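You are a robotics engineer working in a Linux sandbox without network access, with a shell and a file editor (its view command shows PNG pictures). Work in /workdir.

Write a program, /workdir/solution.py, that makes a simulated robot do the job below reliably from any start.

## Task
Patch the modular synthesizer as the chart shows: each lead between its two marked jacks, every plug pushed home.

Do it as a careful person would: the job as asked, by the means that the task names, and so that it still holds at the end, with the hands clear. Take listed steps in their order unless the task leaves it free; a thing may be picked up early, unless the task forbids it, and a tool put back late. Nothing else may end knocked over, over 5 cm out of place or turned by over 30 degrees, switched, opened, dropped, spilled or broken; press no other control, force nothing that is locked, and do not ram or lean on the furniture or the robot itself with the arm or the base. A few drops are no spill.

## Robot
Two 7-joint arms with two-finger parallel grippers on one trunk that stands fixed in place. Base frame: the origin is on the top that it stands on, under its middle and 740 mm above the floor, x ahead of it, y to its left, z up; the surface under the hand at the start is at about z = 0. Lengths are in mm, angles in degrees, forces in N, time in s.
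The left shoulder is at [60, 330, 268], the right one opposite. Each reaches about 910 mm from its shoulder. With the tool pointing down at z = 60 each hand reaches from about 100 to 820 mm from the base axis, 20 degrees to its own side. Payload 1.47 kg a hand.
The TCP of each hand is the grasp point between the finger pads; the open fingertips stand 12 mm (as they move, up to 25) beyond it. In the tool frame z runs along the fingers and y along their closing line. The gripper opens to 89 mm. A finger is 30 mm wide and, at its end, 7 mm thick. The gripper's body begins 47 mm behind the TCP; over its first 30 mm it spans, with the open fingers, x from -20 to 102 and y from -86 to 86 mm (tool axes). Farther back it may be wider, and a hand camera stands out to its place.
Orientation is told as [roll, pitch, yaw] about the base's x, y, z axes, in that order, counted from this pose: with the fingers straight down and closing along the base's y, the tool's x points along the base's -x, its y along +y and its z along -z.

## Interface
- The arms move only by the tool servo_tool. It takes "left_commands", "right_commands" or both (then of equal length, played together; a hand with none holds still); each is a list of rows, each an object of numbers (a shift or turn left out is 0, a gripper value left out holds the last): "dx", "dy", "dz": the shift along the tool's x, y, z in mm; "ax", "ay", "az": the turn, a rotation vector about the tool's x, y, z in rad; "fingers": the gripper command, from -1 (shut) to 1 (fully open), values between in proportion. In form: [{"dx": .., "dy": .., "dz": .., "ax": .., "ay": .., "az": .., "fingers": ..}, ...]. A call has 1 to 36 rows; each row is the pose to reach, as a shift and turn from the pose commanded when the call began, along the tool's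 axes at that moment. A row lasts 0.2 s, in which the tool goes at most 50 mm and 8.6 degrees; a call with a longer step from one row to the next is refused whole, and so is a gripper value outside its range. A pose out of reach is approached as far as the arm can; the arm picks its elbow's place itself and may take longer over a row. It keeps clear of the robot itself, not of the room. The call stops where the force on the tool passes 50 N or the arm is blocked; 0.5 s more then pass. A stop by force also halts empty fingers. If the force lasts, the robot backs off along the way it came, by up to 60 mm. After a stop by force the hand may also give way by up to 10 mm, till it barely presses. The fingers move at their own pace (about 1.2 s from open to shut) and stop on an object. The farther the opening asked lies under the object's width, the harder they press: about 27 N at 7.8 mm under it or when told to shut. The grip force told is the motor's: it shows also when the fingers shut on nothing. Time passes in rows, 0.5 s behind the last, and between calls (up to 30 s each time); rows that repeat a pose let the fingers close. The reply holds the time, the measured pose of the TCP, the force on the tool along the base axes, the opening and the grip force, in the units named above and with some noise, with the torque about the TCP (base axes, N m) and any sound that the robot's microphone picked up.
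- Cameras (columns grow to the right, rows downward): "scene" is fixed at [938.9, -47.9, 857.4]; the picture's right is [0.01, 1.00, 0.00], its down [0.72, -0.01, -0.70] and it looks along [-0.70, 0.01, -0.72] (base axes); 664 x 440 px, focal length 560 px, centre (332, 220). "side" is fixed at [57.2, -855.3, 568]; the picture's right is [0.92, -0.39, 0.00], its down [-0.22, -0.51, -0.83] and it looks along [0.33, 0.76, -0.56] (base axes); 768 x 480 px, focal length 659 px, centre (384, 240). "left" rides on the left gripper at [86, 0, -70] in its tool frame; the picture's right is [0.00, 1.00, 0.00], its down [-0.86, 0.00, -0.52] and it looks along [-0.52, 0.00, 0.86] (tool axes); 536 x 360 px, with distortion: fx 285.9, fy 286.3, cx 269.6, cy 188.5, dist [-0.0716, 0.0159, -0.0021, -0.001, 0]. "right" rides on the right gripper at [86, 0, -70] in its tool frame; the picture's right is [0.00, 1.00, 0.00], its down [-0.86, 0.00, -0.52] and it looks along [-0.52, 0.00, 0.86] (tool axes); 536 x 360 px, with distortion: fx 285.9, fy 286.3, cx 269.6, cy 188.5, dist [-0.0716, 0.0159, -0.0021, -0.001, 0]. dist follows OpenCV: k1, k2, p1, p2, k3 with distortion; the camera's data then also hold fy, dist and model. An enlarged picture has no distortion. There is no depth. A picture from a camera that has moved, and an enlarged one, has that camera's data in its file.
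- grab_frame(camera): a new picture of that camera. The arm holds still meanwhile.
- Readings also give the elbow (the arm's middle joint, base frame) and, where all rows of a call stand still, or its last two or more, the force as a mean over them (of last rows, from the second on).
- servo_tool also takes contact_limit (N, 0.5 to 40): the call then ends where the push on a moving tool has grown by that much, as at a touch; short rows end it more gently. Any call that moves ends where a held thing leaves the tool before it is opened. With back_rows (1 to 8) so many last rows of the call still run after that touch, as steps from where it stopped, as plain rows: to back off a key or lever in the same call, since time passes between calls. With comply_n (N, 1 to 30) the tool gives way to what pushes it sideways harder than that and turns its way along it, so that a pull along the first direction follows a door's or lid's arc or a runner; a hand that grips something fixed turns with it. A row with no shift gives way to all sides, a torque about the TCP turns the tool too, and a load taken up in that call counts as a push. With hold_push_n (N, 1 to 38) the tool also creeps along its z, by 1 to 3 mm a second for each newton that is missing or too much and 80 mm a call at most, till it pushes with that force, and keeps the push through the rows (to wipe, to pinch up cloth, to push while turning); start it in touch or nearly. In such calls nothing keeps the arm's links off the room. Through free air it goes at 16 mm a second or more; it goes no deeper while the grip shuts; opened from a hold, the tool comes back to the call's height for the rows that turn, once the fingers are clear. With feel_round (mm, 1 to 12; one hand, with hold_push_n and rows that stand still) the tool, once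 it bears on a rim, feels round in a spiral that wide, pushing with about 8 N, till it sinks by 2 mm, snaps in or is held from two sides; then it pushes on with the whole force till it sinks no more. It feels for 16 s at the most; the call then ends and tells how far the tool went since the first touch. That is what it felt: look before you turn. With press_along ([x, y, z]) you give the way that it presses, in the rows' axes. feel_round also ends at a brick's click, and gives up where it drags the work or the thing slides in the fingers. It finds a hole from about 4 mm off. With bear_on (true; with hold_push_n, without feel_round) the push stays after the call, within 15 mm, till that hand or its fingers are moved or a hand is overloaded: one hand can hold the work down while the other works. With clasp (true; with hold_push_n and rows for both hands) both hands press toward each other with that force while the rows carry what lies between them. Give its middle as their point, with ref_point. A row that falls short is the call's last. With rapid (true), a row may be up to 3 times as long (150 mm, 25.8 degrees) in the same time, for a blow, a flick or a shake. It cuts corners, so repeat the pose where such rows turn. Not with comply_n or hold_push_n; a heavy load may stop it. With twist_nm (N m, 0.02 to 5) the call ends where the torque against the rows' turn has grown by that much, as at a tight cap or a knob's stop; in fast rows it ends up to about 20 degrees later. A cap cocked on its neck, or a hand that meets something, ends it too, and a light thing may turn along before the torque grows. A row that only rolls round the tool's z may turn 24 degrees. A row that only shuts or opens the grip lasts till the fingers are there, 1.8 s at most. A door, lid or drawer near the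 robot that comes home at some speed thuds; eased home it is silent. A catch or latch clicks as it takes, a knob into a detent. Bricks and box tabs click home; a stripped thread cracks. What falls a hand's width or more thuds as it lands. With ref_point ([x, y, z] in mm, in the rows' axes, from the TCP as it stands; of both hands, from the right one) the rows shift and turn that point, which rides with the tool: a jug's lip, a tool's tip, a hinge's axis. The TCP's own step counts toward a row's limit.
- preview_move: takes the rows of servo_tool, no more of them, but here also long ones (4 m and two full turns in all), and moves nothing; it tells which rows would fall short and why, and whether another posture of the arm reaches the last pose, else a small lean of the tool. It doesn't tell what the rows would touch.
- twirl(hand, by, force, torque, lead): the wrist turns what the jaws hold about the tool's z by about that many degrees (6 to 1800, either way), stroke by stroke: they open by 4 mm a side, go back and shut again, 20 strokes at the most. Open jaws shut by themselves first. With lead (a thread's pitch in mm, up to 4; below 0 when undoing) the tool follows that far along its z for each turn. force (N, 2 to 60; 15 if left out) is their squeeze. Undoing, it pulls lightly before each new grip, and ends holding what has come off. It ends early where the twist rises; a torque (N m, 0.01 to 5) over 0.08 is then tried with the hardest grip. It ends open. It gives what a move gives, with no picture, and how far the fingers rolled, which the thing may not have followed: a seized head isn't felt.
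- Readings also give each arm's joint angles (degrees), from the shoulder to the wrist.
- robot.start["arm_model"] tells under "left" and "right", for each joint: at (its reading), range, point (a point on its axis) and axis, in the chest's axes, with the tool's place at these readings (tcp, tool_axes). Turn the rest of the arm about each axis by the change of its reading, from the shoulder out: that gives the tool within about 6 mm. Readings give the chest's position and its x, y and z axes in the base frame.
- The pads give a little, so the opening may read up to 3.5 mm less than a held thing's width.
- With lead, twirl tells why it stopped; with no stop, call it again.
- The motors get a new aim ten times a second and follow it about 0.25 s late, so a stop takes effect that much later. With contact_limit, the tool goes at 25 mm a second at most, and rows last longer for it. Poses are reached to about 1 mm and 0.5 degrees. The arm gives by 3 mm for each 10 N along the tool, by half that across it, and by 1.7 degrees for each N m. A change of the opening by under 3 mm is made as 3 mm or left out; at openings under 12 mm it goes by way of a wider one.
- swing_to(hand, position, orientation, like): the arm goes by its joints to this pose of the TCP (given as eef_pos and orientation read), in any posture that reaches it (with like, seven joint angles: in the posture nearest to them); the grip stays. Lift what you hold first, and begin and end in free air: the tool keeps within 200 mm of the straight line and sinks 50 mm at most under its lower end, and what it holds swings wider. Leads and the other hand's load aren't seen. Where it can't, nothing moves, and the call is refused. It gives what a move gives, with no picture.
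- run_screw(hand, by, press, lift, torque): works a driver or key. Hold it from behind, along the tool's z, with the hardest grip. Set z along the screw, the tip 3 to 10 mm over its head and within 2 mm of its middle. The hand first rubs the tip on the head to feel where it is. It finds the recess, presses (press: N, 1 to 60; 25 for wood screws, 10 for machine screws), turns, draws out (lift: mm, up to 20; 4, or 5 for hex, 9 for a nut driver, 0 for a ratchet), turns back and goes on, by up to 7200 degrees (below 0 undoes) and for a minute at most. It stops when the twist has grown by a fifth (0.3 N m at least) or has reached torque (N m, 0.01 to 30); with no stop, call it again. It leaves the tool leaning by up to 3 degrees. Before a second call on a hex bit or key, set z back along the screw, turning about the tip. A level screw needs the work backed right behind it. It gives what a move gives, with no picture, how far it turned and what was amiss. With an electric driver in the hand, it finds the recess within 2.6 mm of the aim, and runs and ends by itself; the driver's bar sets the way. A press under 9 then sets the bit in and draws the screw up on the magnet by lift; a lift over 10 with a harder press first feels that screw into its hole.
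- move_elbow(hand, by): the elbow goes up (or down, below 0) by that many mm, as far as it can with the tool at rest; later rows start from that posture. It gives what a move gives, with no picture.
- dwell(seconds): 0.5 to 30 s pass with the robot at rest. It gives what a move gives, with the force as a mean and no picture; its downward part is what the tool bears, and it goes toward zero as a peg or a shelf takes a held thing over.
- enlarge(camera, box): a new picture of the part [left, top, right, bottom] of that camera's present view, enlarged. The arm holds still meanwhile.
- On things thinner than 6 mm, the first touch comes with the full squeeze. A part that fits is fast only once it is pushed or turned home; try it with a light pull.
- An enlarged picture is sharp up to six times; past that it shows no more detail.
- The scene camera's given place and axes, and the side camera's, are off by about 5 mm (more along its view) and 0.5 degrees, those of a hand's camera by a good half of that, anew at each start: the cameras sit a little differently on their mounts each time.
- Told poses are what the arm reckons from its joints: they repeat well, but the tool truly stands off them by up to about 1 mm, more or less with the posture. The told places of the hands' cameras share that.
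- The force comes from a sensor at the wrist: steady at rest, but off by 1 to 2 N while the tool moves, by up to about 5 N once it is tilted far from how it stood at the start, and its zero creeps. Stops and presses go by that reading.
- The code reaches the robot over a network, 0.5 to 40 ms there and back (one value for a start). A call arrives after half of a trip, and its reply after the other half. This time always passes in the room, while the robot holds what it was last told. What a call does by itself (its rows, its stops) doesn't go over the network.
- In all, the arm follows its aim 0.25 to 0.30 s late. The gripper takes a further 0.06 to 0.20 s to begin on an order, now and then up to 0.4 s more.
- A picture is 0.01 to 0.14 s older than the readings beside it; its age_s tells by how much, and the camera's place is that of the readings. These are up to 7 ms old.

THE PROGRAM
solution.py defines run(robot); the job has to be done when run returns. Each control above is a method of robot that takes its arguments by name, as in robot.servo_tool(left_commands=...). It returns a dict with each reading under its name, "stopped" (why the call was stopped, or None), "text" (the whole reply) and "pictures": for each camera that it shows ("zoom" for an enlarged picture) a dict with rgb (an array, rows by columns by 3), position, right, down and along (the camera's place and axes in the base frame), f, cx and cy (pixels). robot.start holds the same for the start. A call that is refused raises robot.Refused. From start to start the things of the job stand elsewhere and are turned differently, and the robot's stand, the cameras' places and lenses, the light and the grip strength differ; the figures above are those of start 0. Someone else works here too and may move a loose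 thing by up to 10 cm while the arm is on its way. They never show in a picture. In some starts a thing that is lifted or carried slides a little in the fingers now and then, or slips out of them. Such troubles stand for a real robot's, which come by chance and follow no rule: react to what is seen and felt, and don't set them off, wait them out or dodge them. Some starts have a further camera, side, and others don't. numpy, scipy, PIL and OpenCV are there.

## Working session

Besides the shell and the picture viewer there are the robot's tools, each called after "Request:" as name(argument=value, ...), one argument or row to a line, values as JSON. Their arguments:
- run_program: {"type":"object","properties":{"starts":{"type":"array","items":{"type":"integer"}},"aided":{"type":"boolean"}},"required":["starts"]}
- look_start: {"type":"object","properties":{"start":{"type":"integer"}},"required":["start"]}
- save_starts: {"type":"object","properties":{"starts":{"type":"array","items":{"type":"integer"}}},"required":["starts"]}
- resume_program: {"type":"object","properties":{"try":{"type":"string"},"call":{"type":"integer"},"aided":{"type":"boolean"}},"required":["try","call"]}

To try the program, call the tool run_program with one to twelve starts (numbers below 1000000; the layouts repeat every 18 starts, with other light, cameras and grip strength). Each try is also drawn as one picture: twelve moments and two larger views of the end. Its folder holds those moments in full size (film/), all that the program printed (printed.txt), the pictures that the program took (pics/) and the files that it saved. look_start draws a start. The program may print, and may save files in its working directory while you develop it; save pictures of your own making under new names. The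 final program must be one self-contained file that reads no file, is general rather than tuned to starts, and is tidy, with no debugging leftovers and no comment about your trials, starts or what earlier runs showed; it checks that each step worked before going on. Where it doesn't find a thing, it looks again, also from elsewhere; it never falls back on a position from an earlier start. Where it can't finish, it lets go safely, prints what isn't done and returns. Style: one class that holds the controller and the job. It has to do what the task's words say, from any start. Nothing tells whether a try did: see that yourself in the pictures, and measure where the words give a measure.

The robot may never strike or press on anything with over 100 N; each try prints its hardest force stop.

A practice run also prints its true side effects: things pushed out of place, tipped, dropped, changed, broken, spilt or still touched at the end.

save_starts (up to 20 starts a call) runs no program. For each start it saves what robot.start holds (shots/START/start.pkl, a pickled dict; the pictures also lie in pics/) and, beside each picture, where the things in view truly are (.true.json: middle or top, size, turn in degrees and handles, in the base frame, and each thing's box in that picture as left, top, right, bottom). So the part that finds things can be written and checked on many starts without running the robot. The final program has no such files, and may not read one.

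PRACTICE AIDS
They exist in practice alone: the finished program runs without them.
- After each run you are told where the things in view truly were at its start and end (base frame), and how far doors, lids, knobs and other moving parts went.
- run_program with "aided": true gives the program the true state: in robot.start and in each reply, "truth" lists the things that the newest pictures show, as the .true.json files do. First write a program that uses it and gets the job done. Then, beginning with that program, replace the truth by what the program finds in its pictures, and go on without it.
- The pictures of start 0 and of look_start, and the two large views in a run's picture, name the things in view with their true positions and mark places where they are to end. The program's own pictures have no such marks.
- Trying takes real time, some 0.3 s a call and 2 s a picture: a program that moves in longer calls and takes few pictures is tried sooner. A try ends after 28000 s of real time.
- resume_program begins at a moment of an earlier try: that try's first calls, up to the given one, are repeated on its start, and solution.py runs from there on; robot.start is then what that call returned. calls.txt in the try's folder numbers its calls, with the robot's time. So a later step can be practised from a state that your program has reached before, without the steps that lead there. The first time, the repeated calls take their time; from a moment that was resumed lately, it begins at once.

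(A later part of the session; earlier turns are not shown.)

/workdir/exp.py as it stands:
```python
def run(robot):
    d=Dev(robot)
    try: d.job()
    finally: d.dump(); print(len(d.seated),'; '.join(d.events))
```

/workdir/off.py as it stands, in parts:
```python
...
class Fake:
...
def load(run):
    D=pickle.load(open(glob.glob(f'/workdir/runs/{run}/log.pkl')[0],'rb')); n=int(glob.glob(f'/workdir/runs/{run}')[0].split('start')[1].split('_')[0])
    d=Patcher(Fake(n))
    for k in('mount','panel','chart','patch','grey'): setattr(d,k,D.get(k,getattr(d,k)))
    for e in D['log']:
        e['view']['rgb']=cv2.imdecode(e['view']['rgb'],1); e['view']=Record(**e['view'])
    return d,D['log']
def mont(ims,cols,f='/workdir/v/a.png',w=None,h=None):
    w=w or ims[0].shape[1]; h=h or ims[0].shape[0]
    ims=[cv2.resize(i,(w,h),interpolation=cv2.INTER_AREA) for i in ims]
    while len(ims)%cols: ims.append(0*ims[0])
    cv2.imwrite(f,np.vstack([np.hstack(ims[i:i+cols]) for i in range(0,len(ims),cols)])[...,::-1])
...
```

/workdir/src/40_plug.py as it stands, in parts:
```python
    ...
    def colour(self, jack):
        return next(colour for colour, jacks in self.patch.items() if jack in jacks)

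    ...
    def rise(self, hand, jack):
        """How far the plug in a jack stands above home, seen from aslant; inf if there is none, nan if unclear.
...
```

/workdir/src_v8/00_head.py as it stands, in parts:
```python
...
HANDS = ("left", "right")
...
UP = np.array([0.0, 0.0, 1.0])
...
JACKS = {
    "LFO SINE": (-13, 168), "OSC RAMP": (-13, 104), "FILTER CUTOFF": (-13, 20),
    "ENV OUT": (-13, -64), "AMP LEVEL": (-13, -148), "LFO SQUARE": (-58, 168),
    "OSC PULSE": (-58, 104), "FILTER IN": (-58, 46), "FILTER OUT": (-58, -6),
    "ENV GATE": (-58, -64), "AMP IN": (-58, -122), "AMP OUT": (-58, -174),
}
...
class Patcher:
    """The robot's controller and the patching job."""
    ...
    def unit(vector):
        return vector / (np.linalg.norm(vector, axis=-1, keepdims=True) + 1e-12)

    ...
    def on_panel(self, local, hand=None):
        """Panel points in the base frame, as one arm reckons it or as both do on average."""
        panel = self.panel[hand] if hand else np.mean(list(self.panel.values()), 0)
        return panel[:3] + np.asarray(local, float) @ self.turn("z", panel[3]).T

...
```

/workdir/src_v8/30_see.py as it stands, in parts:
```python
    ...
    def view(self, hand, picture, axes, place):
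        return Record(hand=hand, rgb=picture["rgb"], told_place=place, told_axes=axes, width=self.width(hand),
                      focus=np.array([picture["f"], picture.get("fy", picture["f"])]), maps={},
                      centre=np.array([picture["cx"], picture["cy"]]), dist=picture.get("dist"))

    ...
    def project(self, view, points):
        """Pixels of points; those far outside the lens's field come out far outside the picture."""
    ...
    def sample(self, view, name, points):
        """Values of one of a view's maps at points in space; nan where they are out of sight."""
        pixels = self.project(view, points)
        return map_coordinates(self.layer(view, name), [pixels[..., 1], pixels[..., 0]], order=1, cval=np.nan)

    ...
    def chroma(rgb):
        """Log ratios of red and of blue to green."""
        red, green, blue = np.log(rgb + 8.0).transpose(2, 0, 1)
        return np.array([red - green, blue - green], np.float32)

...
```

View /workdir/runs/040_start6020/film.png

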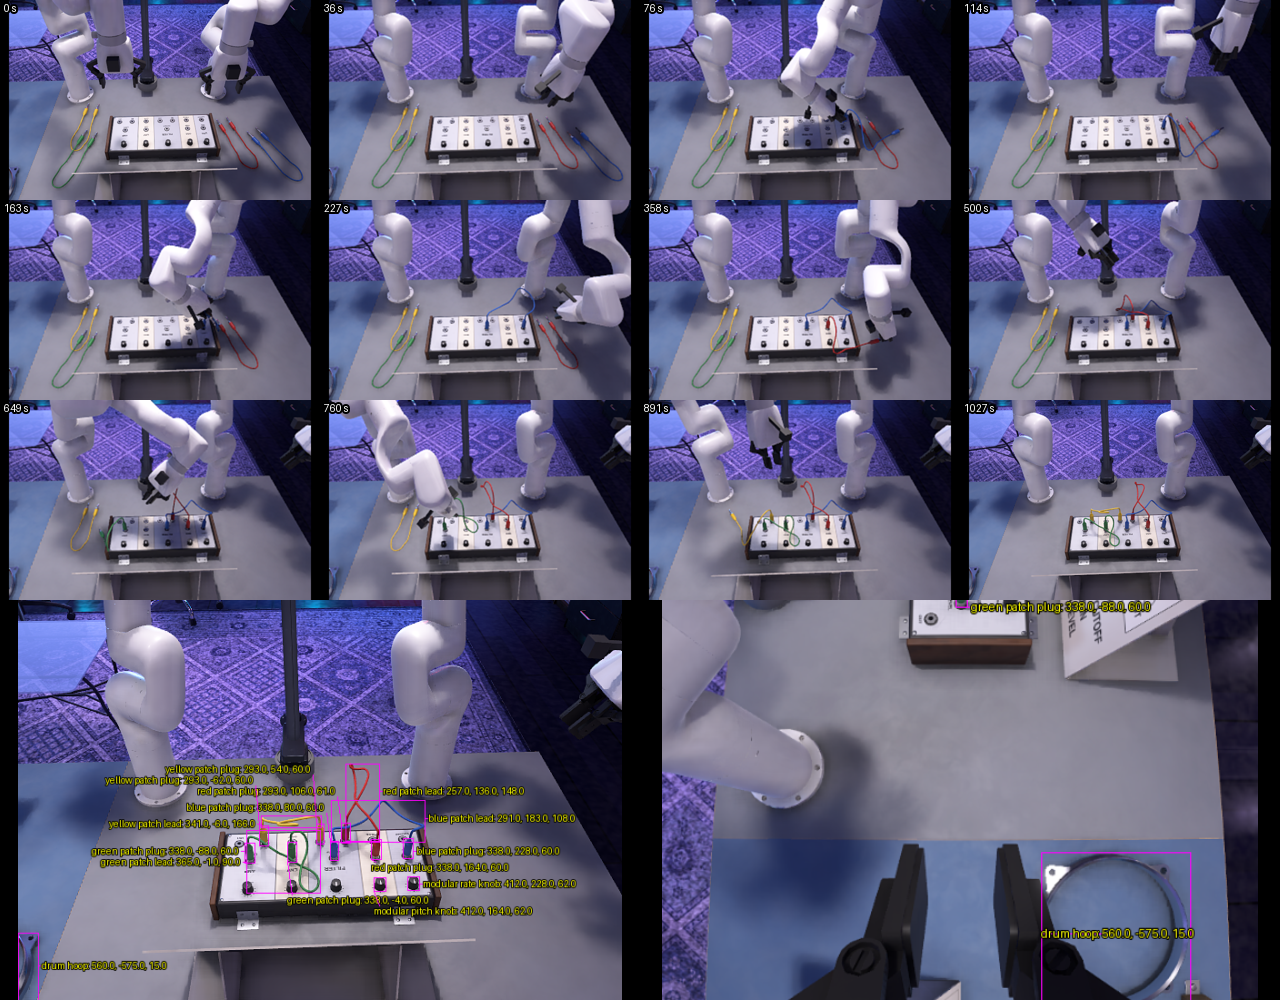

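```bash
cd /workdir; cat src/40_plug.py | sed -n 1,400p
```

```text
    # ---------------------------------------------------------------- cords and plugs

    def sight(self, view, name, points):
        """Like sample, with nan also where the synthesizer's case is in the way."""
        local, lens = self.to_panel(points), self.to_panel(self.camera(view)[0])
        below = np.minimum(local[..., 2:], 0)
        top = local + (lens - local) * below / (below - max(lens[2], 1))
        hidden = (local[..., 2] < -3) & (np.abs(top[..., :2]) < CASE).all(-1)
        return np.where(hidden, np.nan, self.sample(view, name, points))

    def blank_chart(self, view):
        """Leave out the part of a view that shows the chart, whose marks have the colours of the leads."""
        frame, shape = self.chart_frame(self.chart), view.rgb.shape[:2]
        lens = (self.camera(view)[0] - self.on_chart(self.chart, [0, CHART_SIZE[1] / 2])) @ frame.T
        rays = self.rays(view, np.indices(shape)[::-1].reshape(2, -1).T) @ frame.T
        spots = lens[:2] - lens[2] * rays[:, :2] / np.maximum(rays[:, 2:], 1e-6)
        for colour in COLOURS:
            self.layer(view, colour)[(np.abs(spots) < CHART_SIZE / 2).all(1).reshape(shape)] = np.nan

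    def trace(self, views, colour):
        """Points of a lead, and how thick it is there.

        Each pixel of its colour is followed to the height at which the other views show that colour too.
        """
        heights = np.arange(3.0, 310, 3.5)
        points, thickness = [], []
        shapes = [self.lead_shape(view, colour) for view in views]
        for view, (depth, ridge) in zip(views, shapes):
            view.maps["lead"] = cv2.GaussianBlur(1.0 * (depth > 0), (0, 0), 1.0) + 0 * self.layer(view, colour)
            view.maps["ridge"] = ridge
        for view, (depth, ridge) in zip(views, shapes):
            rows, columns = np.nonzero((depth > 0) & (ridge > 0.8 * maximum_filter(ridge, 3)))
            if not len(rows):
                continue
            chosen = self.random.permutation(len(rows))[:800]
            rows, columns = rows[chosen], columns[chosen]
            lens, rays = self.camera(view)[0], self.rays(view, np.c_[columns, rows])
            ranges = (heights - lens[2]) / np.minimum(rays[:, 2:], -0.1)
            line = lens + rays[:, None] * ranges[..., None]
            seen = np.array([self.sight(other, "lead", line) for other in views])
            votes = np.nansum(np.minimum(seen * 6, 1.7) - 0.7, 0) + 0.4 * (heights < 12)
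            ray, height = np.nonzero(votes > np.maximum(2.35, votes.max(1, keepdims=True) - 0.3))
            centred = np.zeros(votes.shape)
            centred[ray, height] = np.nansum([self.sample(other, "ridge", line[ray, height]) for other in views], 0)
            best, sure = (np.arange(len(rows)), centred.argmax(1)), centred.max(1) > 0
            points += list(line[best][sure])
            thickness += list((depth[rows, columns] * ranges[best] / view.focus[0])[sure])
        points, thickness = np.reshape(points, (-1, 3)), np.array(thickness)
        on_chart = (points - self.on_chart(self.chart, [0, 0])) @ self.chart_frame(self.chart).T
        keep = (np.abs(on_chart[:, 0]) > CHART_SIZE[0] / 2) | (on_chart[:, 2] < -30)
        keep &= cKDTree(points).query_ball_point(points, 9, return_length=True) > 4
        return points[keep], thickness[keep]

    def lead_shape(self, view, colour):
        """How deep each pixel lies within a slim patch of a colour, and a map that peaks along its middle."""
        tint = np.nan_to_num(self.layer(view, colour))
        ground = cv2.medianBlur((255 * tint).astype(np.uint8), 31) / 255
        tint = cv2.GaussianBlur(tint, (0, 0), 0.7) - 3 * maximum_filter(ground, 9)
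        patches, count = label(tint > 0.27, np.ones((3, 3)))
        real = np.bincount(patches.ravel(), np.maximum(tint - 0.3, 0).ravel(), count + 1) > 4
        solid = cv2.morphologyEx((real[patches] & (patches > 0)).astype(np.uint8), cv2.MORPH_CLOSE, np.ones((3, 3)))
        depth = distance_transform_edt(solid)
        return depth, cv2.GaussianBlur(depth + solid * tint, (0, 0), 1.0)

    def plug_score(self, views, colour, middles, axes):
        """From 0 to 1, how well the views show plugs with these barrel middles and axes."""
        s, radius, across = np.array(PLUG_INSIDE + PLUG_OUTSIDE, float).T[..., None]
        values = []
        for view in views:
            side = self.unit(np.cross(axes, self.camera(view)[0] - middles))[:, None]
            points = (middles[:, None] + (MIDDLE - s) * axes[:, None] + across * side
                      + np.sqrt(np.maximum(radius ** 2 - across ** 2, 0)) * np.cross(side, axes[:, None]))
            values.append(self.sight(view, colour, points))
        count = np.isfinite(values).sum(0)
        mean = np.nansum(values, 0) / np.maximum(count, min(2, len(views)))
        mean[:, len(PLUG_INSIDE):] += 0.2 * (count[:, len(PLUG_INSIDE):] == 0)
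        return mean[:, :len(PLUG_INSIDE)].mean(1) - mean[:, len(PLUG_INSIDE):].mean(1)

    def match_plug(self, views, colour, middle, axis, spread, swing, normal=None):
        """The plug that the views show best near a guess, kept in the plane of a normal if one is given."""
        plane = np.eye(3) - (0 if normal is None else np.outer(normal, normal))
        middles, axes = middle[None], axis[None]
        for scale, count in ((1, 2500), (0.4, 600), (0.2, 300), (0.1, 300), (0.05, 300)):
            parents = self.random.integers(len(middles), size=count)
            noise = scale * self.random.normal(size=(2, count, 3)) @ plane
            middles = np.r_[middles, middles[parents] + spread * noise[0]]
            axes = np.r_[axes, self.unit(axes[parents] + swing * noise[1])]
            score = self.plug_score(views, colour, middles, axes)
            stray = np.linalg.norm(middles - middle, axis=1) / spread + np.linalg.norm(axes - axis, axis=1) / swing
            best = np.argsort(0.01 * stray - score)[:10]
            middles, axes, score = middles[best], axes[best], score[best]
        middle, axis = middles[:5].mean(0), self.unit(axes[:5].mean(0))
        return Record(colour=colour, tip=middle + MIDDLE * axis, axis=axis, score=score[0])

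    def find_plugs(self, views, colour, points, thickness):
        """The plugs at the thick places of a traced lead, the clearest first."""
        plugs = []
        points = points[np.argsort(-thickness)[:np.sum(thickness > 5.5)]]
        for _ in range(6):
            if not len(points):
                break
            near = np.linalg.norm((points - points[0]) * [1, 1, 0.4], axis=1) < 18
            middle = np.median(points[near], 0)
            plug = self.match_plug(views, colour, middle, UP, 4, 50)
            if middle[2] < 25:
                level = np.r_[middle[:2], self.floor(views[0].hand) + RADIUS]
                lying = self.match_plug(views, colour, level, self.heading(180), 5, 50, UP)
                plug = lying if lying.score > plug.score - 0.05 else plug
            if plug.score > 0.6:
                plugs.append(plug)
                near |= self.beside(points, plug) < 14
            points = points[~near]
        plugs.sort(key=lambda plug: -plug.score)
        return [plug for i, plug in enumerate(plugs)
                if all(self.beside(np.array([plug.tip - MIDDLE * plug.axis]), other)[0] > 12 for other in plugs[:i])]

    def beside(self, points, plug):
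        """How far points lie from a plug's body, seen from above."""
        ends = (plug.tip - np.array([[COLLAR], [TAIL]]) * plug.axis) * [1, 1, 0]
        return self.rod_distance(points * [1, 1, 0], ends[:1], ends[1:])[:, 0]

    def plug_edges(self, lens, tip, axis):
        """Points on the edges that a plug shows to a lens, and the ways across those edges."""
        s, radius, slope, side, angle = PLUG_EDGES[:, :5].T[..., None]
        ahead = (lens - tip) @ axis
        offset = lens - tip - ahead * axis
        angle = angle + side * np.arccos(np.clip((radius - slope * (ahead + s)) / np.linalg.norm(offset), -1, 1))
        outward = np.cos(angle) * self.unit(offset) + np.sin(angle) * np.cross(axis, self.unit(offset))
        points = tip - s * axis + radius * outward
        across = self.unit(np.cross(np.where(side, slope * outward - axis, np.cross(axis, outward)), points - lens))
        return points, across * np.sign(np.sum(across * np.where(side, outward, axis), 1, keepdims=True))

    def edge_strength(self, view, colour, points, across, steps):
        """From 0 to 1, how clearly a view shows each of a plug's edges at steps across it."""
        lines, half = points[:, None] + steps[:, None] * across[:, None], 0.5 * across[:, None]
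        pixels = np.linalg.norm(self.project(view, points + across) - self.project(view, points), axis=1)
        rise = np.gradient([self.sample(view, name, lines) for name in "RGB"], steps, axis=2) / (pixels[:, None] + 0.1)
        sign = PLUG_EDGES[:, 5:]
        strength = np.where(sign, np.maximum(sign * rise.sum(0) / 3 ** 0.5, 0), np.linalg.norm(rise, axis=0))
        fading = np.clip(2 * (self.sample(view, colour, lines - half) - self.sample(view, colour, lines + half)), 0, 1)
        strength = np.nan_to_num(strength * np.where(PLUG_EDGES[:, :1] == BARREL, fading, 1))
        return strength / (strength + 0.5)

    def fit_plug(self, view, guess, trust=1.0):
        """A plug fitted from coarse to fine to its edges in an enlarged view; trust keeps it near the guess."""
        lens, steps = self.camera(view)[0], np.arange(-4, 4.01, 0.05)
        pivots = np.linalg.svd(guess.axis[None])[2][1:]
        prior = (trust * np.array([0.1, 0.1, 0.1, 3, 3])) ** 2

        def moved(values):
            axis = self.unit(guess.axis + values[3:] @ pivots)
            return guess.tip + values[:3] + BARREL * (axis - guess.axis), axis

        values = np.zeros(5)
        for blur in (1.0, 0.5, 0.25, 0.12, 0.06):
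            points, across = self.plug_edges(lens, *moved(values))
            effect = np.array([np.sum((self.plug_edges(lens, *moved(values + nudge))[0] - points) * across, 1)
                               for nudge in np.eye(5) / 1000]) * 1000
            table = gaussian_filter1d(self.edge_strength(view, guess.colour, points, across, steps), blur / 0.05)
            table /= (table.max(1, keepdims=True) + table.max()) / 2 + 0.02
            spread = np.linalg.cholesky(np.linalg.inv(effect @ effect.T / len(points) / blur ** 2 + np.diag(prior)))
            changes = np.zeros((1, 5))
            for scale in (1.5, 0.7, 0.3):
                noise = scale * self.random.normal(size=(400, 5)) @ spread.T
                changes = np.r_[changes, self.random.choice(changes, len(noise)) + noise]
                spots = np.broadcast_arrays(np.arange(len(points)), (changes @ effect - steps[0]) / 0.05)
                score = map_coordinates(table, spots, order=1).mean(1)
                best = np.argsort(0.003 * (values + changes) ** 2 @ prior - score)[:12]
                changes, score = changes[best], score[best]
            values = values + changes[:5].mean(0)
        tip, axis = moved(values)
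        return Record(colour=guess.colour, tip=tip, axis=axis, score=score[0])

    def recognise(self, view, plug, spread):
        """The plug as an enlarged view shows it, sought from where it is expected and from other leans."""
        middle = plug.tip - MIDDLE * plug.axis
        ray = self.unit(middle - self.camera(view)[0])
        lean = self.unit(ray - (ray @ plug.axis) * plug.axis)
        steady = self.fit_plug(view, plug, 12)
        if steady.score > 0.78:
            return steady
        starts = [self.match_plug([view], plug.colour, middle, self.unit(plug.axis + tilt * lean), spread, 0.2, ray)
                  for tilt in (0, -0.4, 0.4)]
        free = self.fit_plug(view, max((self.fit_plug(view, start) for start in [plug, *starts]),
                                       key=lambda fit: fit.score))
        return free if free.score > steady.score + (0.08 if free.score < 0.75 else 0.02) else steady

    def survey(self, hand, stations):
        """Look over the hand's side of the table from some stations."""
        views = [self.look(hand) for station in stations if self.visit(hand, station)]
        if len(views) >= 3:
            self.study(views)
        return len(views) >= 3

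    def study(self, views):
        """Map the cords and find the plugs that are not home."""
        self.loose = []
        traces = {colour: self.trace(views, colour) for colour in COLOURS}
        for view in views:
            self.blank_chart(view)
        stubs = np.reshape([self.mouth(jack) for jack in [*self.seated, *self.proud]], (-1, 3))
        for colour, (points, thickness) in traces.items():
            self.cords[colour] = points[np.unique(points // 3, axis=0, return_index=True)[1]]
            free = self.rod_distance(points, stubs, stubs + 80 * UP).min(1, initial=99) > 16
            plugs = [Record(colour=colour, tip=self.mouth(jack) + (rise - COLLAR) * UP, axis=-UP, score=1.0)
                     for jack, rise in self.proud.items() if jack in self.patch[colour]]
            if len(plugs) < len(self.open_jacks(colour)):
                plugs += self.find_plugs(views, colour, points[free], thickness[free])
            self.loose += plugs[:len(self.open_jacks(colour))]

    def colour(self, jack):
        return next(colour for colour, jacks in self.patch.items() if jack in jacks)

    def open_jacks(self, colour):
        return [jack for jack in self.patch[colour] if jack not in self.seated]

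    def inspect(self, hand, plug, spread):
        """Look closely at a plug near where it is expected.  Gives it as it is seen, or None."""
        corners = np.r_[np.eye(3), -np.eye(3)] * (5 + spread)
        view = self.look(hand, np.concatenate([plug.tip - s * plug.axis + corners for s in (0, TAIL)]))
        seen = self.recognise(view, plug, spread)
        return seen if seen.score > 0.58 else None

    def rise(self, hand, jack):
        """How far the plug in a jack stands above home, seen from aslant; inf if there is none, nan if unclear.

        The lower edge of its barrel is measured against the front edge of the jack's washer, where no cord
        covers these.
        """
        centre, heights = self.on_panel([*JACKS[jack], 0], hand), np.arange(-4, 42, 0.2)
        view = self.look(hand, centre + 20 * UP + 28 * np.r_[np.eye(3), -np.eye(3)])
        front = self.unit((self.camera(view)[0] - centre) * [1, 1, 0])
        spokes = np.array([front @ self.turn("z", angle) for angle in np.linspace(-30, 30, 7)])
        lifted = centre + heights[:, None, None] * UP
        tints = {colour: self.sample(view, colour, lifted + RADIUS * spokes) for colour in COLOURS}
        tint = np.minimum(tints.pop(self.colour(jack)), 0.5)
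        light, cords = (self.sample(view, name, lifted[heights < 4] + WASHER * spokes) for name in ("light", "any"))
        if np.isnan(tint).any() or np.isnan(light).any():
            return np.nan
        covered = np.max(list(tints.values()), 0) > 0.6
        if tint.mean() < 0.03:
            return np.inf if covered.mean() < 0.4 else np.nan
        barrel, washer = np.cumsum((0.5 * tint.max() - tint) * ~covered, 0).argmax(0), np.diff(light, axis=0).argmin(0)
        hidden = maximum_filter(covered, (9, 1))[barrel] | maximum_filter(cords > 0.6, (9, 1))[washer]
        rises = (heights[barrel] - heights[washer] - (NUT + BARREL - COLLAR))[~hidden.diagonal()]
        rise = np.median(rises) if len(rises) else np.nan
        return rise if np.sum(np.abs(rises - rise) < 0.7) >= 5 and rise > -2 else np.nan

    def conclude(self, jack, rises):
        """Note how high the plug in a jack stands.  Unless that height is slight, two views must agree."""
        rises = np.sort(np.minimum(rises, COLLAR))
        trusted = rises[(rises < SLIGHT) | (np.diff(rises, append=np.inf) < 2)]
        if not len(trusted):
            return
        self.proud.pop(jack, None)
        if trusted[0] < FLUSH:
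            self.seated[jack] = self.colour(jack)
            self.worth_a_push.add(jack)
        else:
            self.seated.pop(jack, None)
            if trusted[0] < COLLAR:
                self.proud[jack] = trusted[0]

    def check(self, hand):
        """Look from the side at the marked jacks on the hand's half of the panel, to see which plugs are home."""
        rises = {jack: [] for jacks in self.patch.values() for jack in jacks if SIDE[hand] * JACKS[jack][1] > 0}
        for station in CHECK_STATIONS:
            if rises and self.visit(hand, station):
                rises = {jack: [*seen, self.rise(hand, jack)] for jack, seen in rises.items()}
                for jack in [jack for jack, seen in rises.items() if seen[-1] < FLUSH]:
                    self.conclude(jack, rises.pop(jack))
        for jack, seen in rises.items():
            self.conclude(jack, seen)
```

```bash
cd /workdir; ls runs/040_start6020/pics | grep png | tr '\n' ' '; echo; cat off.py; cat mkres.py; cat body5.py
```

```text
000_left.png 000_right.png 000_scene.png 000_side.png 006_right.png 008_right.png 010_right.png 013_right.png 015_right.png 017_right.png 019_right.png 027_left.png 029_left.png 031_left.png 034_left.png 036_left.png 038_left.png 045_left.png 047_left.png 049_left.png 052_left.png 054_left.png 056_left.png 061_zoom.png 065_zoom.png 071_zoom.png 075_zoom.png 097_zoom.png 106_left.png 108_left.png 110_left.png 113_left.png 115_left.png 117_left.png 130_zoom.png 133_zoom.png 135_zoom.png 139_zoom.png 156_zoom.png 177_zoom.png 181_left.png 183_left.png 185_left.png 187_left.png 190_left.png 192_left.png 200_zoom.png 203_zoom.png 209_zoom.png 225_zoom.png 247_zoom.png 258_left.png 260_left.png 262_left.png 264_left.png 266_left.png 268_left.png 276_zoom.png 306_left.png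 308_left.png 310_left.png 312_left.png 314_left.png 316_left.png 328_zoom.png 340_zoom.png 343_zoom.png 345_zoom.png 348_zoom.png 361_zoom.png 363_zoom.png 364_zoom.png 383_zoom.png 385_zoom.png 389_left.png 391_left.png 393_left.png 395_left.png 397_left.png 399_left.png 403_right.png 405_right.png 407_right.png 409_right.png 412_right.png 414_right.png 418_zoom.png 421_zoom.png 426_zoom.png 434_zoom.png 453_zoom.png 543_right.png 545_right.png 547_right.png 549_right.png 556_zoom.png 562_zoom.png 565_zoom.png 567_zoom.png 570_zoom.png 583_zoom.png 602_zoom.png 606_right.png 609_right.png 611_right.png 613_right.png 615_right.png 617_right.png 623_zoom.png 626_zoom.png 631_zoom.png 644_zoom.png 662_zoom.png 672_right.png 675_right.png 677_right.png 679_right.png 681_right.png 683_right.png 690_zoom.png 693_zoom.png 698_zoom.png 710_zoom.png 712_zoom.png 716_zoom.png 736_zoom.png 751_zoom.png 752_zoom.png 753_zoom.png 754_zoom.png 762_zoom.png 763_zoom.png 764_zoom.png 765_zoom.png 
import glob,pickle,sys
exec(''.join(open(f).read() for f in sorted(glob.glob('/workdir/src/[0-8]*.py'))))
np.set_printoptions(precision=1, suppress=True, linewidth=200)
class Fake:
    class Refused(Exception): pass
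    def __init__(s,n): s.start=pickle.load(open(f'/workdir/shots/{n%18}/start.pkl','rb'))
def load(run):
    D=pickle.load(open(glob.glob(f'/workdir/runs/{run}/log.pkl')[0],'rb')); n=int(glob.glob(f'/workdir/runs/{run}')[0].split('start')[1].split('_')[0])
    d=Patcher(Fake(n))
    for k in('mount','panel','chart','patch','grey'): setattr(d,k,D.get(k,getattr(d,k)))
    for e in D['log']:
        e['view']['rgb']=cv2.imdecode(e['view']['rgb'],1); e['view']=Record(**e['view'])
    return d,D['log']
def mont(ims,cols,f='/workdir/v/a.png',w=None,h=None):
    w=w or ims[0].shape[1]; h=h or ims[0].shape[0]
    ims=[cv2.resize(i,(w,h),interpolation=cv2.INTER_AREA) for i in ims]
    while len(ims)%cols: ims.append(0*ims[0])
    cv2.imwrite(f,np.vstack([np.hstack(ims[i:i+cols]) for i in range(0,len(ims),cols)])[...,::-1])
RGB=dict(zip(COLOURS,([255,0,0],[60,120,255],[255,255,0],[0,255,0])))
def top(d,side=True):
    im=np.zeros((560,700,3),np.uint8)
    f=lambda p:np.stack([350-p[...,1]/2,330-p[...,0]/2],-1).astype(int)
    g=lambda p:np.stack([350-p[...,1]/2,540-p[...,2]/2],-1).astype(int)
    cv2.rectangle(im,tuple(f(d.on_panel([92,214,0])).tolist()),tuple(f(d.on_panel([-92,-214,0])).tolist()),(90,90,90))
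    for c,P in d.cords.items():
        for q in (f(P),g(P)): im[q[:,1].clip(0,559),q[:,0].clip(0,699)]=RGB[c]
    for p in d.loose:
        for h in(f,g): cv2.line(im,tuple(h(p.tip).tolist()),tuple(h(p.tip-53*p.axis).tolist()),(255,255,255))
    return im
def cmp(p,truth):
    T=[t for t in truth if t['name']==p.colour+' patch plug']; c=p.tip-36*p.axis
    if not T: return 'no truth'
    t=min(T,key=lambda t:np.linalg.norm(c-t['centre']))
    az=np.degrees(np.arctan2(p.axis[1],p.axis[0]))
    return '%s %.2f d%s az%.0f dyaw%.0f el%.0f(%s)'%(p.colour,p.score,c-t['centre'],az,(az+90-t['yaw']+90)%180-90,np.degrees(np.arcsin(p.axis[2])),t.get('tilt'))
"""python3 mkres.py body.py RUN:picture:time ... -> exp.py that resumes with the state logged at that picture"""
import sys,pickle,base64,glob,numpy as np
from types import SimpleNamespace
S={}
for a in sys.argv[2:]:
    run,i,t=a.split(':'); D=pickle.load(open(f'runs/{run}/log.pkl','rb')); e=D['log'][int(i)]
    n=int(run.split('start')[1].split('_')[0]); st=pickle.load(open(f'shots/{n%18}/start.pkl','rb'))
    pics={h:{k:(v if k!='rgb' else None) for k,v in st['pictures'][h].items()} for h in('left','right')}
    S[float(t)]=dict(start={k:v for k,v in st.items() if k not in('pictures','truth')},pics=pics,hand=e['view']['hand'],held=e['held'],seated=e['seated'],arg=e['arg'],**{k:D[k] for k in('mount','panel','chart','patch','grey')})
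b=base64.b64encode(pickle.dumps(S)).decode()
open('exp.py','w').write(f'''
import base64
STATES=pickle.loads(base64.b64decode("{b}"))
class Wrap:
    def __init__(s,robot,S):
        s.r=robot; s.start=dict(S['start']); s.start.update({{k:v for k,v in robot.start.items() if k!='pictures'}})
        s.start['pictures']={{h:dict(p,rgb=np.zeros((360,536,3),np.uint8)) for h,p in S['pics'].items()}}
        s.start['arm_model']=S['start']['arm_model']
    def __getattr__(s,k): return getattr(s.r,k)
def run(robot):
    t=robot.start['t']; S=STATES[min(STATES,key=lambda k:abs(k-t))]
    d=Dev(Wrap(robot,S))
    for k in('mount','panel','chart','patch','grey','seated'): setattr(d,k,S[k])
    d.held[S['hand']]=S['held']
    try: body(d,S['hand'],S)
    finally: d.dump(); print('; '.join(d.events))
'''+open(sys.argv[1]).read())
CASES={1110:('FILTER OUT',192),1405:('FILTER OUT',192),694:('FILTER IN',228)}
def body(d,hand,S):
    t=d.state['t']; jack,az=CASES[min(CASES,key=lambda k:abs(k-t))]
    d.calibrated=set(HANDS)
    d.leave(hand,jack,d.heading(float(az))); print(I(d.pose(hand)[0]),d.seated,d.proud)
    d.work(hand,TABLE_STATIONS)
    d.park(hand); d.job(); print(d.seated,d.proud)
```

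```bash
cd /workdir; python - <<'E'
import cv2,numpy as np
d='runs/040_start6020/pics/'
ims=[cv2.resize(cv2.imread(d+n+'_zoom.png'),(400,400)) for n in ('383','385','247','690','693','698','710','712','716','736','751','752')]
for i,n in zip(ims,('383','385','247','690','693','698','710','712','716','736','751','752')): cv2.putText(i,n,(5,20),0,.7,(255,255,255),2)
cv2.imwrite('v/a.png',np.vstack([np.hstack(ims[i:i+4]) for i in (0,4,8)]))
E
sed -n 335,372p runs/040_start6020/calls.txt | tr '\n' ';'; tail -60 runs/040_start6020/calls.txt | tr '\n' ';'
```

```text
335 484.1 s servo_tool;336 484.8 s servo_tool;337 486.4 s servo_tool;338 488.3 s servo_tool;339 490.8 s servo_tool;340 490.8 s enlarge;341 492.3 s servo_tool;342 492.3 s enlarge;343 499.9 s servo_tool;344 502.3 s swing_to;345 502.3 s grab_frame;346 505.2 s swing_to;347 505.2 s grab_frame;348 507.0 s swing_to;349 507.0 s grab_frame;350 509.3 s swing_to;351 509.3 s grab_frame;352 510.9 s swing_to;353 510.9 s grab_frame;354 512.0 s swing_to;355 512.0 s grab_frame;356 515.9 s swing_to;357 517.4 s swing_to;358 518.8 s swing_to;359 518.8 s grab_frame;360 521.8 s swing_to;361 521.8 s grab_frame;362 522.8 s swing_to;363 522.8 s grab_frame;364 525.1 s swing_to;365 525.1 s grab_frame;366 526.7 s swing_to;367 526.8 s grab_frame;368 528.0 s swing_to;369 528.1 s grab_frame;370 534.0 s preview_move;371 535.6 s swing_to;372 537.1 s swing_to;651 938.3 s servo_tool;652 941.0 s servo_tool;653 944.1 s servo_tool;654 944.1 s enlarge;655 948.1 s servo_tool;656 948.1 s enlarge;657 948.9 s servo_tool;658 951.5 s servo_tool;659 952.2 s servo_tool;660 952.2 s enlarge;661 953.0 s servo_tool;662 956.2 s servo_tool;663 956.9 s servo_tool;664 957.7 s servo_tool;665 958.4 s servo_tool;666 959.2 s servo_tool;667 959.9 s servo_tool;668 960.7 s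 servo_tool;669 961.4 s servo_tool;670 962.2 s servo_tool;671 962.9 s servo_tool;672 963.6 s servo_tool;673 964.4 s servo_tool;674 965.1 s servo_tool;675 965.9 s servo_tool;676 966.6 s servo_tool;677 968.0 s servo_tool;678 969.9 s servo_tool;679 972.4 s servo_tool;680 972.4 s enlarge;681 976.4 s servo_tool;682 977.2 s servo_tool;683 978.5 s servo_tool;684 979.7 s swing_to;685 983.6 s servo_tool;686 987.2 s servo_tool;687 989.6 s servo_tool;688 990.8 s swing_to;689 993.6 s servo_tool;690 996.7 s servo_tool;691 998.7 s swing_to;692 1001.4 s swing_to;693 1004.2 s swing_to;694 1004.2 s enlarge;695 1004.3 s enlarge;696 1004.3 s enlarge;697 1004.4 s enlarge;698 1006.5 s servo_tool;699 1008.7 s servo_tool;700 1010.8 s servo_tool;701 1012.9 s swing_to;702 1015.5 s swing_to;703 1018.3 s swing_to;704 1021.2 s swing_to;705 1021.2 s enlarge;706 1021.2 s enlarge;707 1021.3 s enlarge;708 1021.3 s enlarge;709 1024.2 s swing_to;710 1027.0 s swing_to;
```

View /workdir/v/a.png

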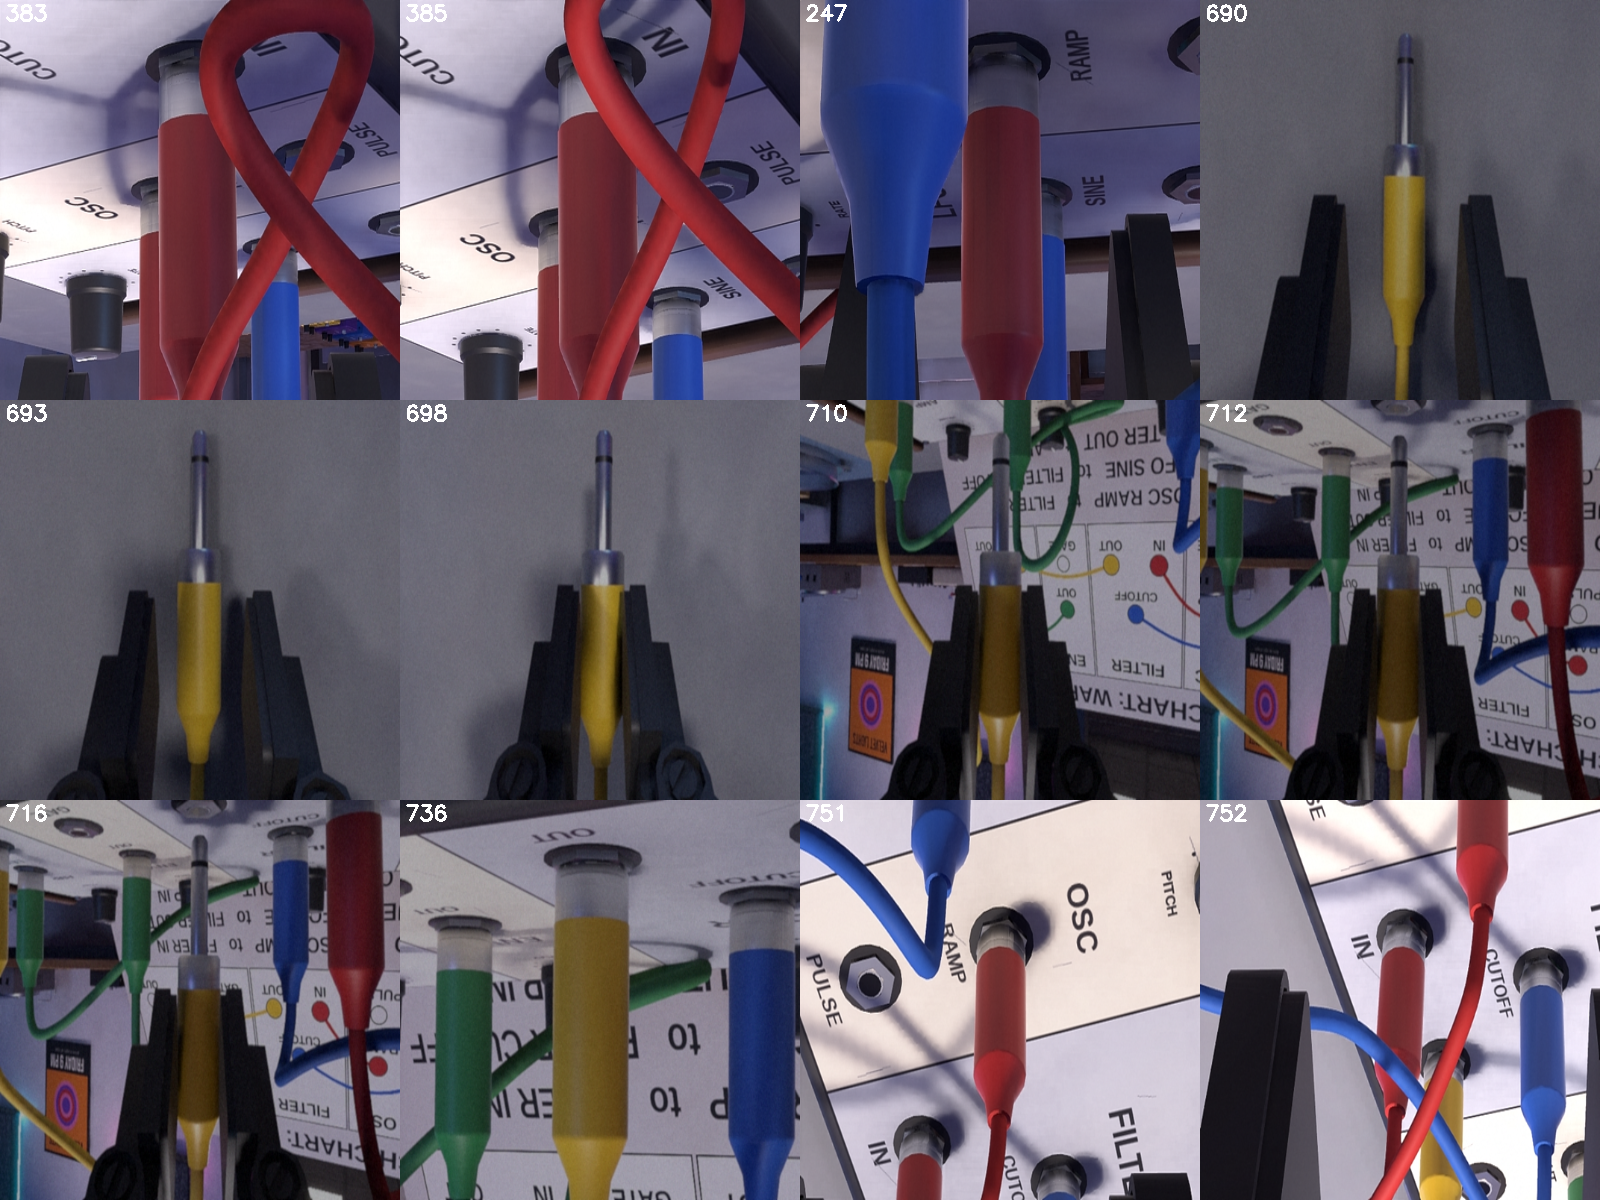

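```bash
cd /workdir; cat runs/040_start6020/pics/383_zoom.json; echo; python - <<'E'
import cv2,numpy as np
d='runs/040_start6020/pics/'
out=[]
for n,(x,y) in (('383',(195,80)),('385',(195,75)),('247',(205,75)),('736',(190,85))):
    im=cv2.imread(d+n+'_zoom.png'); print(im.shape); s=im.shape[0]/400
    c=im[int((y-70)*s):int((y+70)*s),int((x-70)*s):int((x+70)*s)]
    c=(255*(c/255.)**0.7).astype(np.uint8)
    out.append(cv2.resize(c,(400,400),interpolation=cv2.INTER_CUBIC))
cv2.imwrite('v/a.png',np.hstack(out))
E
sed -n '/def look/,/def sample/p' src/30_see.py | head -90
```

```text
{"position": [189.1, -66.5, 116.8], "right": [-0.8592, 0.5117, 0.0103], "down": [0.1219, 0.1851, 0.9751], "along": [0.497, 0.8391, -0.2214], "f": 1339.8, "cx": 289.4, "cy": 194.8, "age_s": 0.048}
(357, 536, 3)
(357, 536, 3)
(357, 536, 3)
(357, 536, 3)
    def look(self, hand, points=None):
        """A picture from the hand's camera, enlarged around points if these are given."""
        if points is None:
            picture = self.call("grab_frame", camera=hand)["pictures"][hand]
        else:
            pixels = self.project(self.whole_view(hand), points)
            size = np.array(self.robot.start["pictures"][hand]["rgb"].shape[1::-1], float)
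            half = size / 2 * np.clip(np.max(np.ptp(pixels, axis=0) / size), 1 / 6, 1)
            middle = np.clip((pixels.min(0) + pixels.max(0)) / 2, half, size - half)
            box = np.r_[middle - half, middle + half].round().astype(int).tolist()
            picture = self.call("enlarge", camera=hand, box=box)["pictures"]["zoom"]
        return self.view(hand, picture, np.array([picture[key] for key in ("right", "down", "along")]),
                         np.array(picture["position"]))

    def whole_view(self, hand):
        """The camera as it stands now, without a new picture."""
        place, axes = self.pose(hand)
        return self.view(hand, self.robot.start["pictures"][hand], LENS_AXES @ axes.T, place + axes @ LENS)

    def view(self, hand, picture, axes, place):
        return Record(hand=hand, rgb=picture["rgb"], told_place=place, told_axes=axes, width=self.width(hand),
                      focus=np.array([picture["f"], picture.get("fy", picture["f"])]), maps={},
                      centre=np.array([picture["cx"], picture["cy"]]), dist=picture.get("dist"))

    def camera(self, view):
        """Place and axes of a view's camera, corrected for the way it sits on its mount."""
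        mount = self.mount[view.hand]
        return (view.told_place + mount[:3] @ view.told_axes,
                Rotation.from_rotvec(mount[3:]).as_matrix() @ view.told_axes)

    def project(self, view, points):
        """Pixels of points; those far outside the lens's field come out far outside the picture."""
        place, axes = self.camera(view)
        local = (points - place) @ axes.T
        depth = np.maximum(local[..., 2], 1e-3)
        x, y = np.clip(local[..., 0] / depth, -1.6, 1.6), np.clip(local[..., 1] / depth, -1.6, 1.6)
        if view.dist is not None:
            k1, k2, p1, p2, k3 = view.dist
            square = x * x + y * y
            scale = 1 + square * (k1 + square * (k2 + square * k3))
            x, y = (x * scale + 2 * p1 * x * y + p2 * (square + 2 * x * x),
                    y * scale + 2 * p2 * x * y + p1 * (square + 2 * y * y))
        return np.stack([x, y], -1) * view.focus + view.centre

    def rays(self, view, pixels):
        matrix = np.array([[view.focus[0], 0, view.centre[0]], [0, view.focus[1], view.centre[1]], [0, 0, 1]])
        flat = cv2.undistortPoints(np.array(pixels, float).reshape(-1, 1, 2), matrix, view.dist)[:, 0]
        return self.unit(np.c_[flat, np.ones(len(flat))] @ self.camera(view)[1])

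    def sample(self, view, name, points):
```

View /workdir/v/a.png

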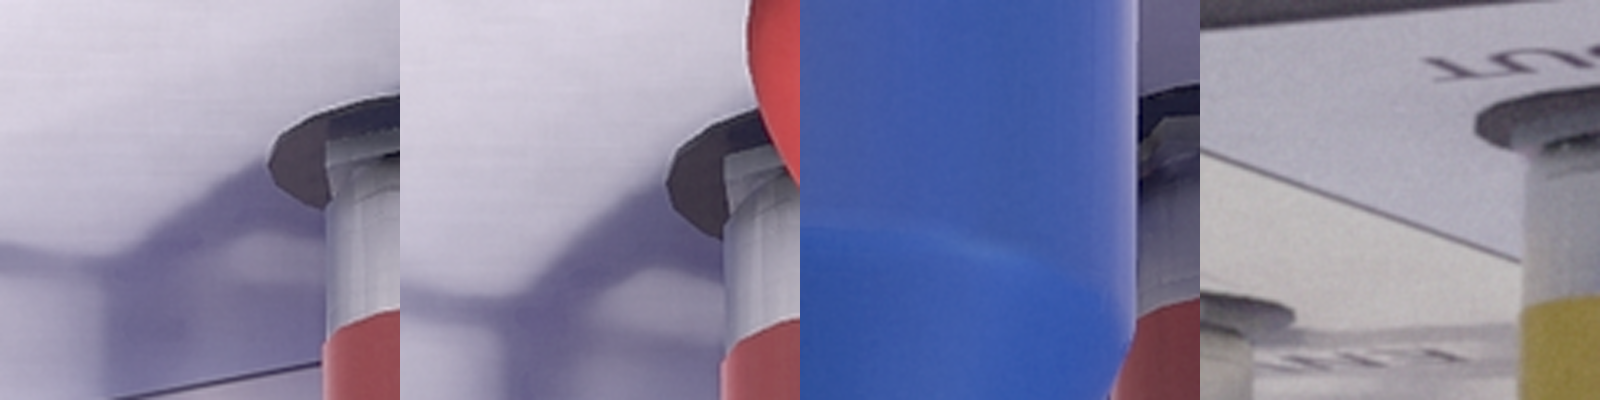

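```bash
cd /workdir; cat > z1.py <<'E'
from off import *
import json
run='runs/040_start6020/pics/'
d=Patcher(Fake(6020))
d.patch={'red':['OSC RAMP','FILTER IN'],'blue':['LFO SINE','FILTER CUTOFF'],'yellow':['FILTER OUT','AMP IN'],'green':['ENV OUT','AMP LEVEL']}
for h in HANDS:
    d.panel[h]=np.array([351.,60,52,0]); im=cv2.imread(run+f'000_{h}.png')[...,::-1]; d.grey[h]=np.median(d.chroma(im),(1,2),keepdims=True)
out=[]
for n,jack,hand in (('383','FILTER IN','left'),('385','FILTER IN','left'),('247','OSC RAMP','left'),('736','FILTER OUT','right'),('752','FILTER IN','left'),('751','OSC RAMP','left')):
    J=json.load(open(run+n+'_zoom.json')); J['rgb']=cv2.imread(run+n+'_zoom.png')[...,::-1].copy()
    v=d.view(hand,J,np.array([J[k] for k in('right','down','along')]),np.array(J['position']))
    # line the view up with the washer and barrel
    c=d.on_panel([*JACKS[jack],0],hand); f=d.unit((v.told_place-c)*[1,1,0]); s=np.cross(UP,f)
    ys=np.arange(-14,14,.1); t=d.sample(v,d.colour(jack),c+16*UP+ys[:,None]*s)>0.3
    res=[]
    for dy in (-2,-1,0,1,2):
        d.panel[hand]=np.r_[np.array([351.,60,52])+dy*s,0]
        d.look=lambda *a,v=v:v
        res.append(round(float(d.rise(hand,jack)),1))
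    d.panel[hand]=np.array([351.,60,52,0])
    print(n,jack,res)
    Y,Z=np.meshgrid(np.arange(-16,16,.08),np.arange(20,-12,-.08))
    p=d.project(v,c+8*f+Y[...,None]*s+Z[...,None]*UP).astype(np.float32)
    out.append((255*(cv2.remap(v.rgb,p[...,0],p[...,1],cv2.INTER_CUBIC)/255.)**.7).astype(np.uint8))
mont(out,3)
E
python z1.py
```

```text
383 FILTER IN [nan, nan, nan, nan, nan]
385 FILTER IN [nan, nan, nan, nan, nan]
247 OSC RAMP [0.1, 0.1, 0.1, 0.1, 0.1]
736 FILTER OUT [0.1, 0.1, 0.1, 0.1, 0.1]
752 FILTER IN [nan, nan, nan, -0.1, nan]
751 OSC RAMP [nan, nan, nan, nan, nan]
```

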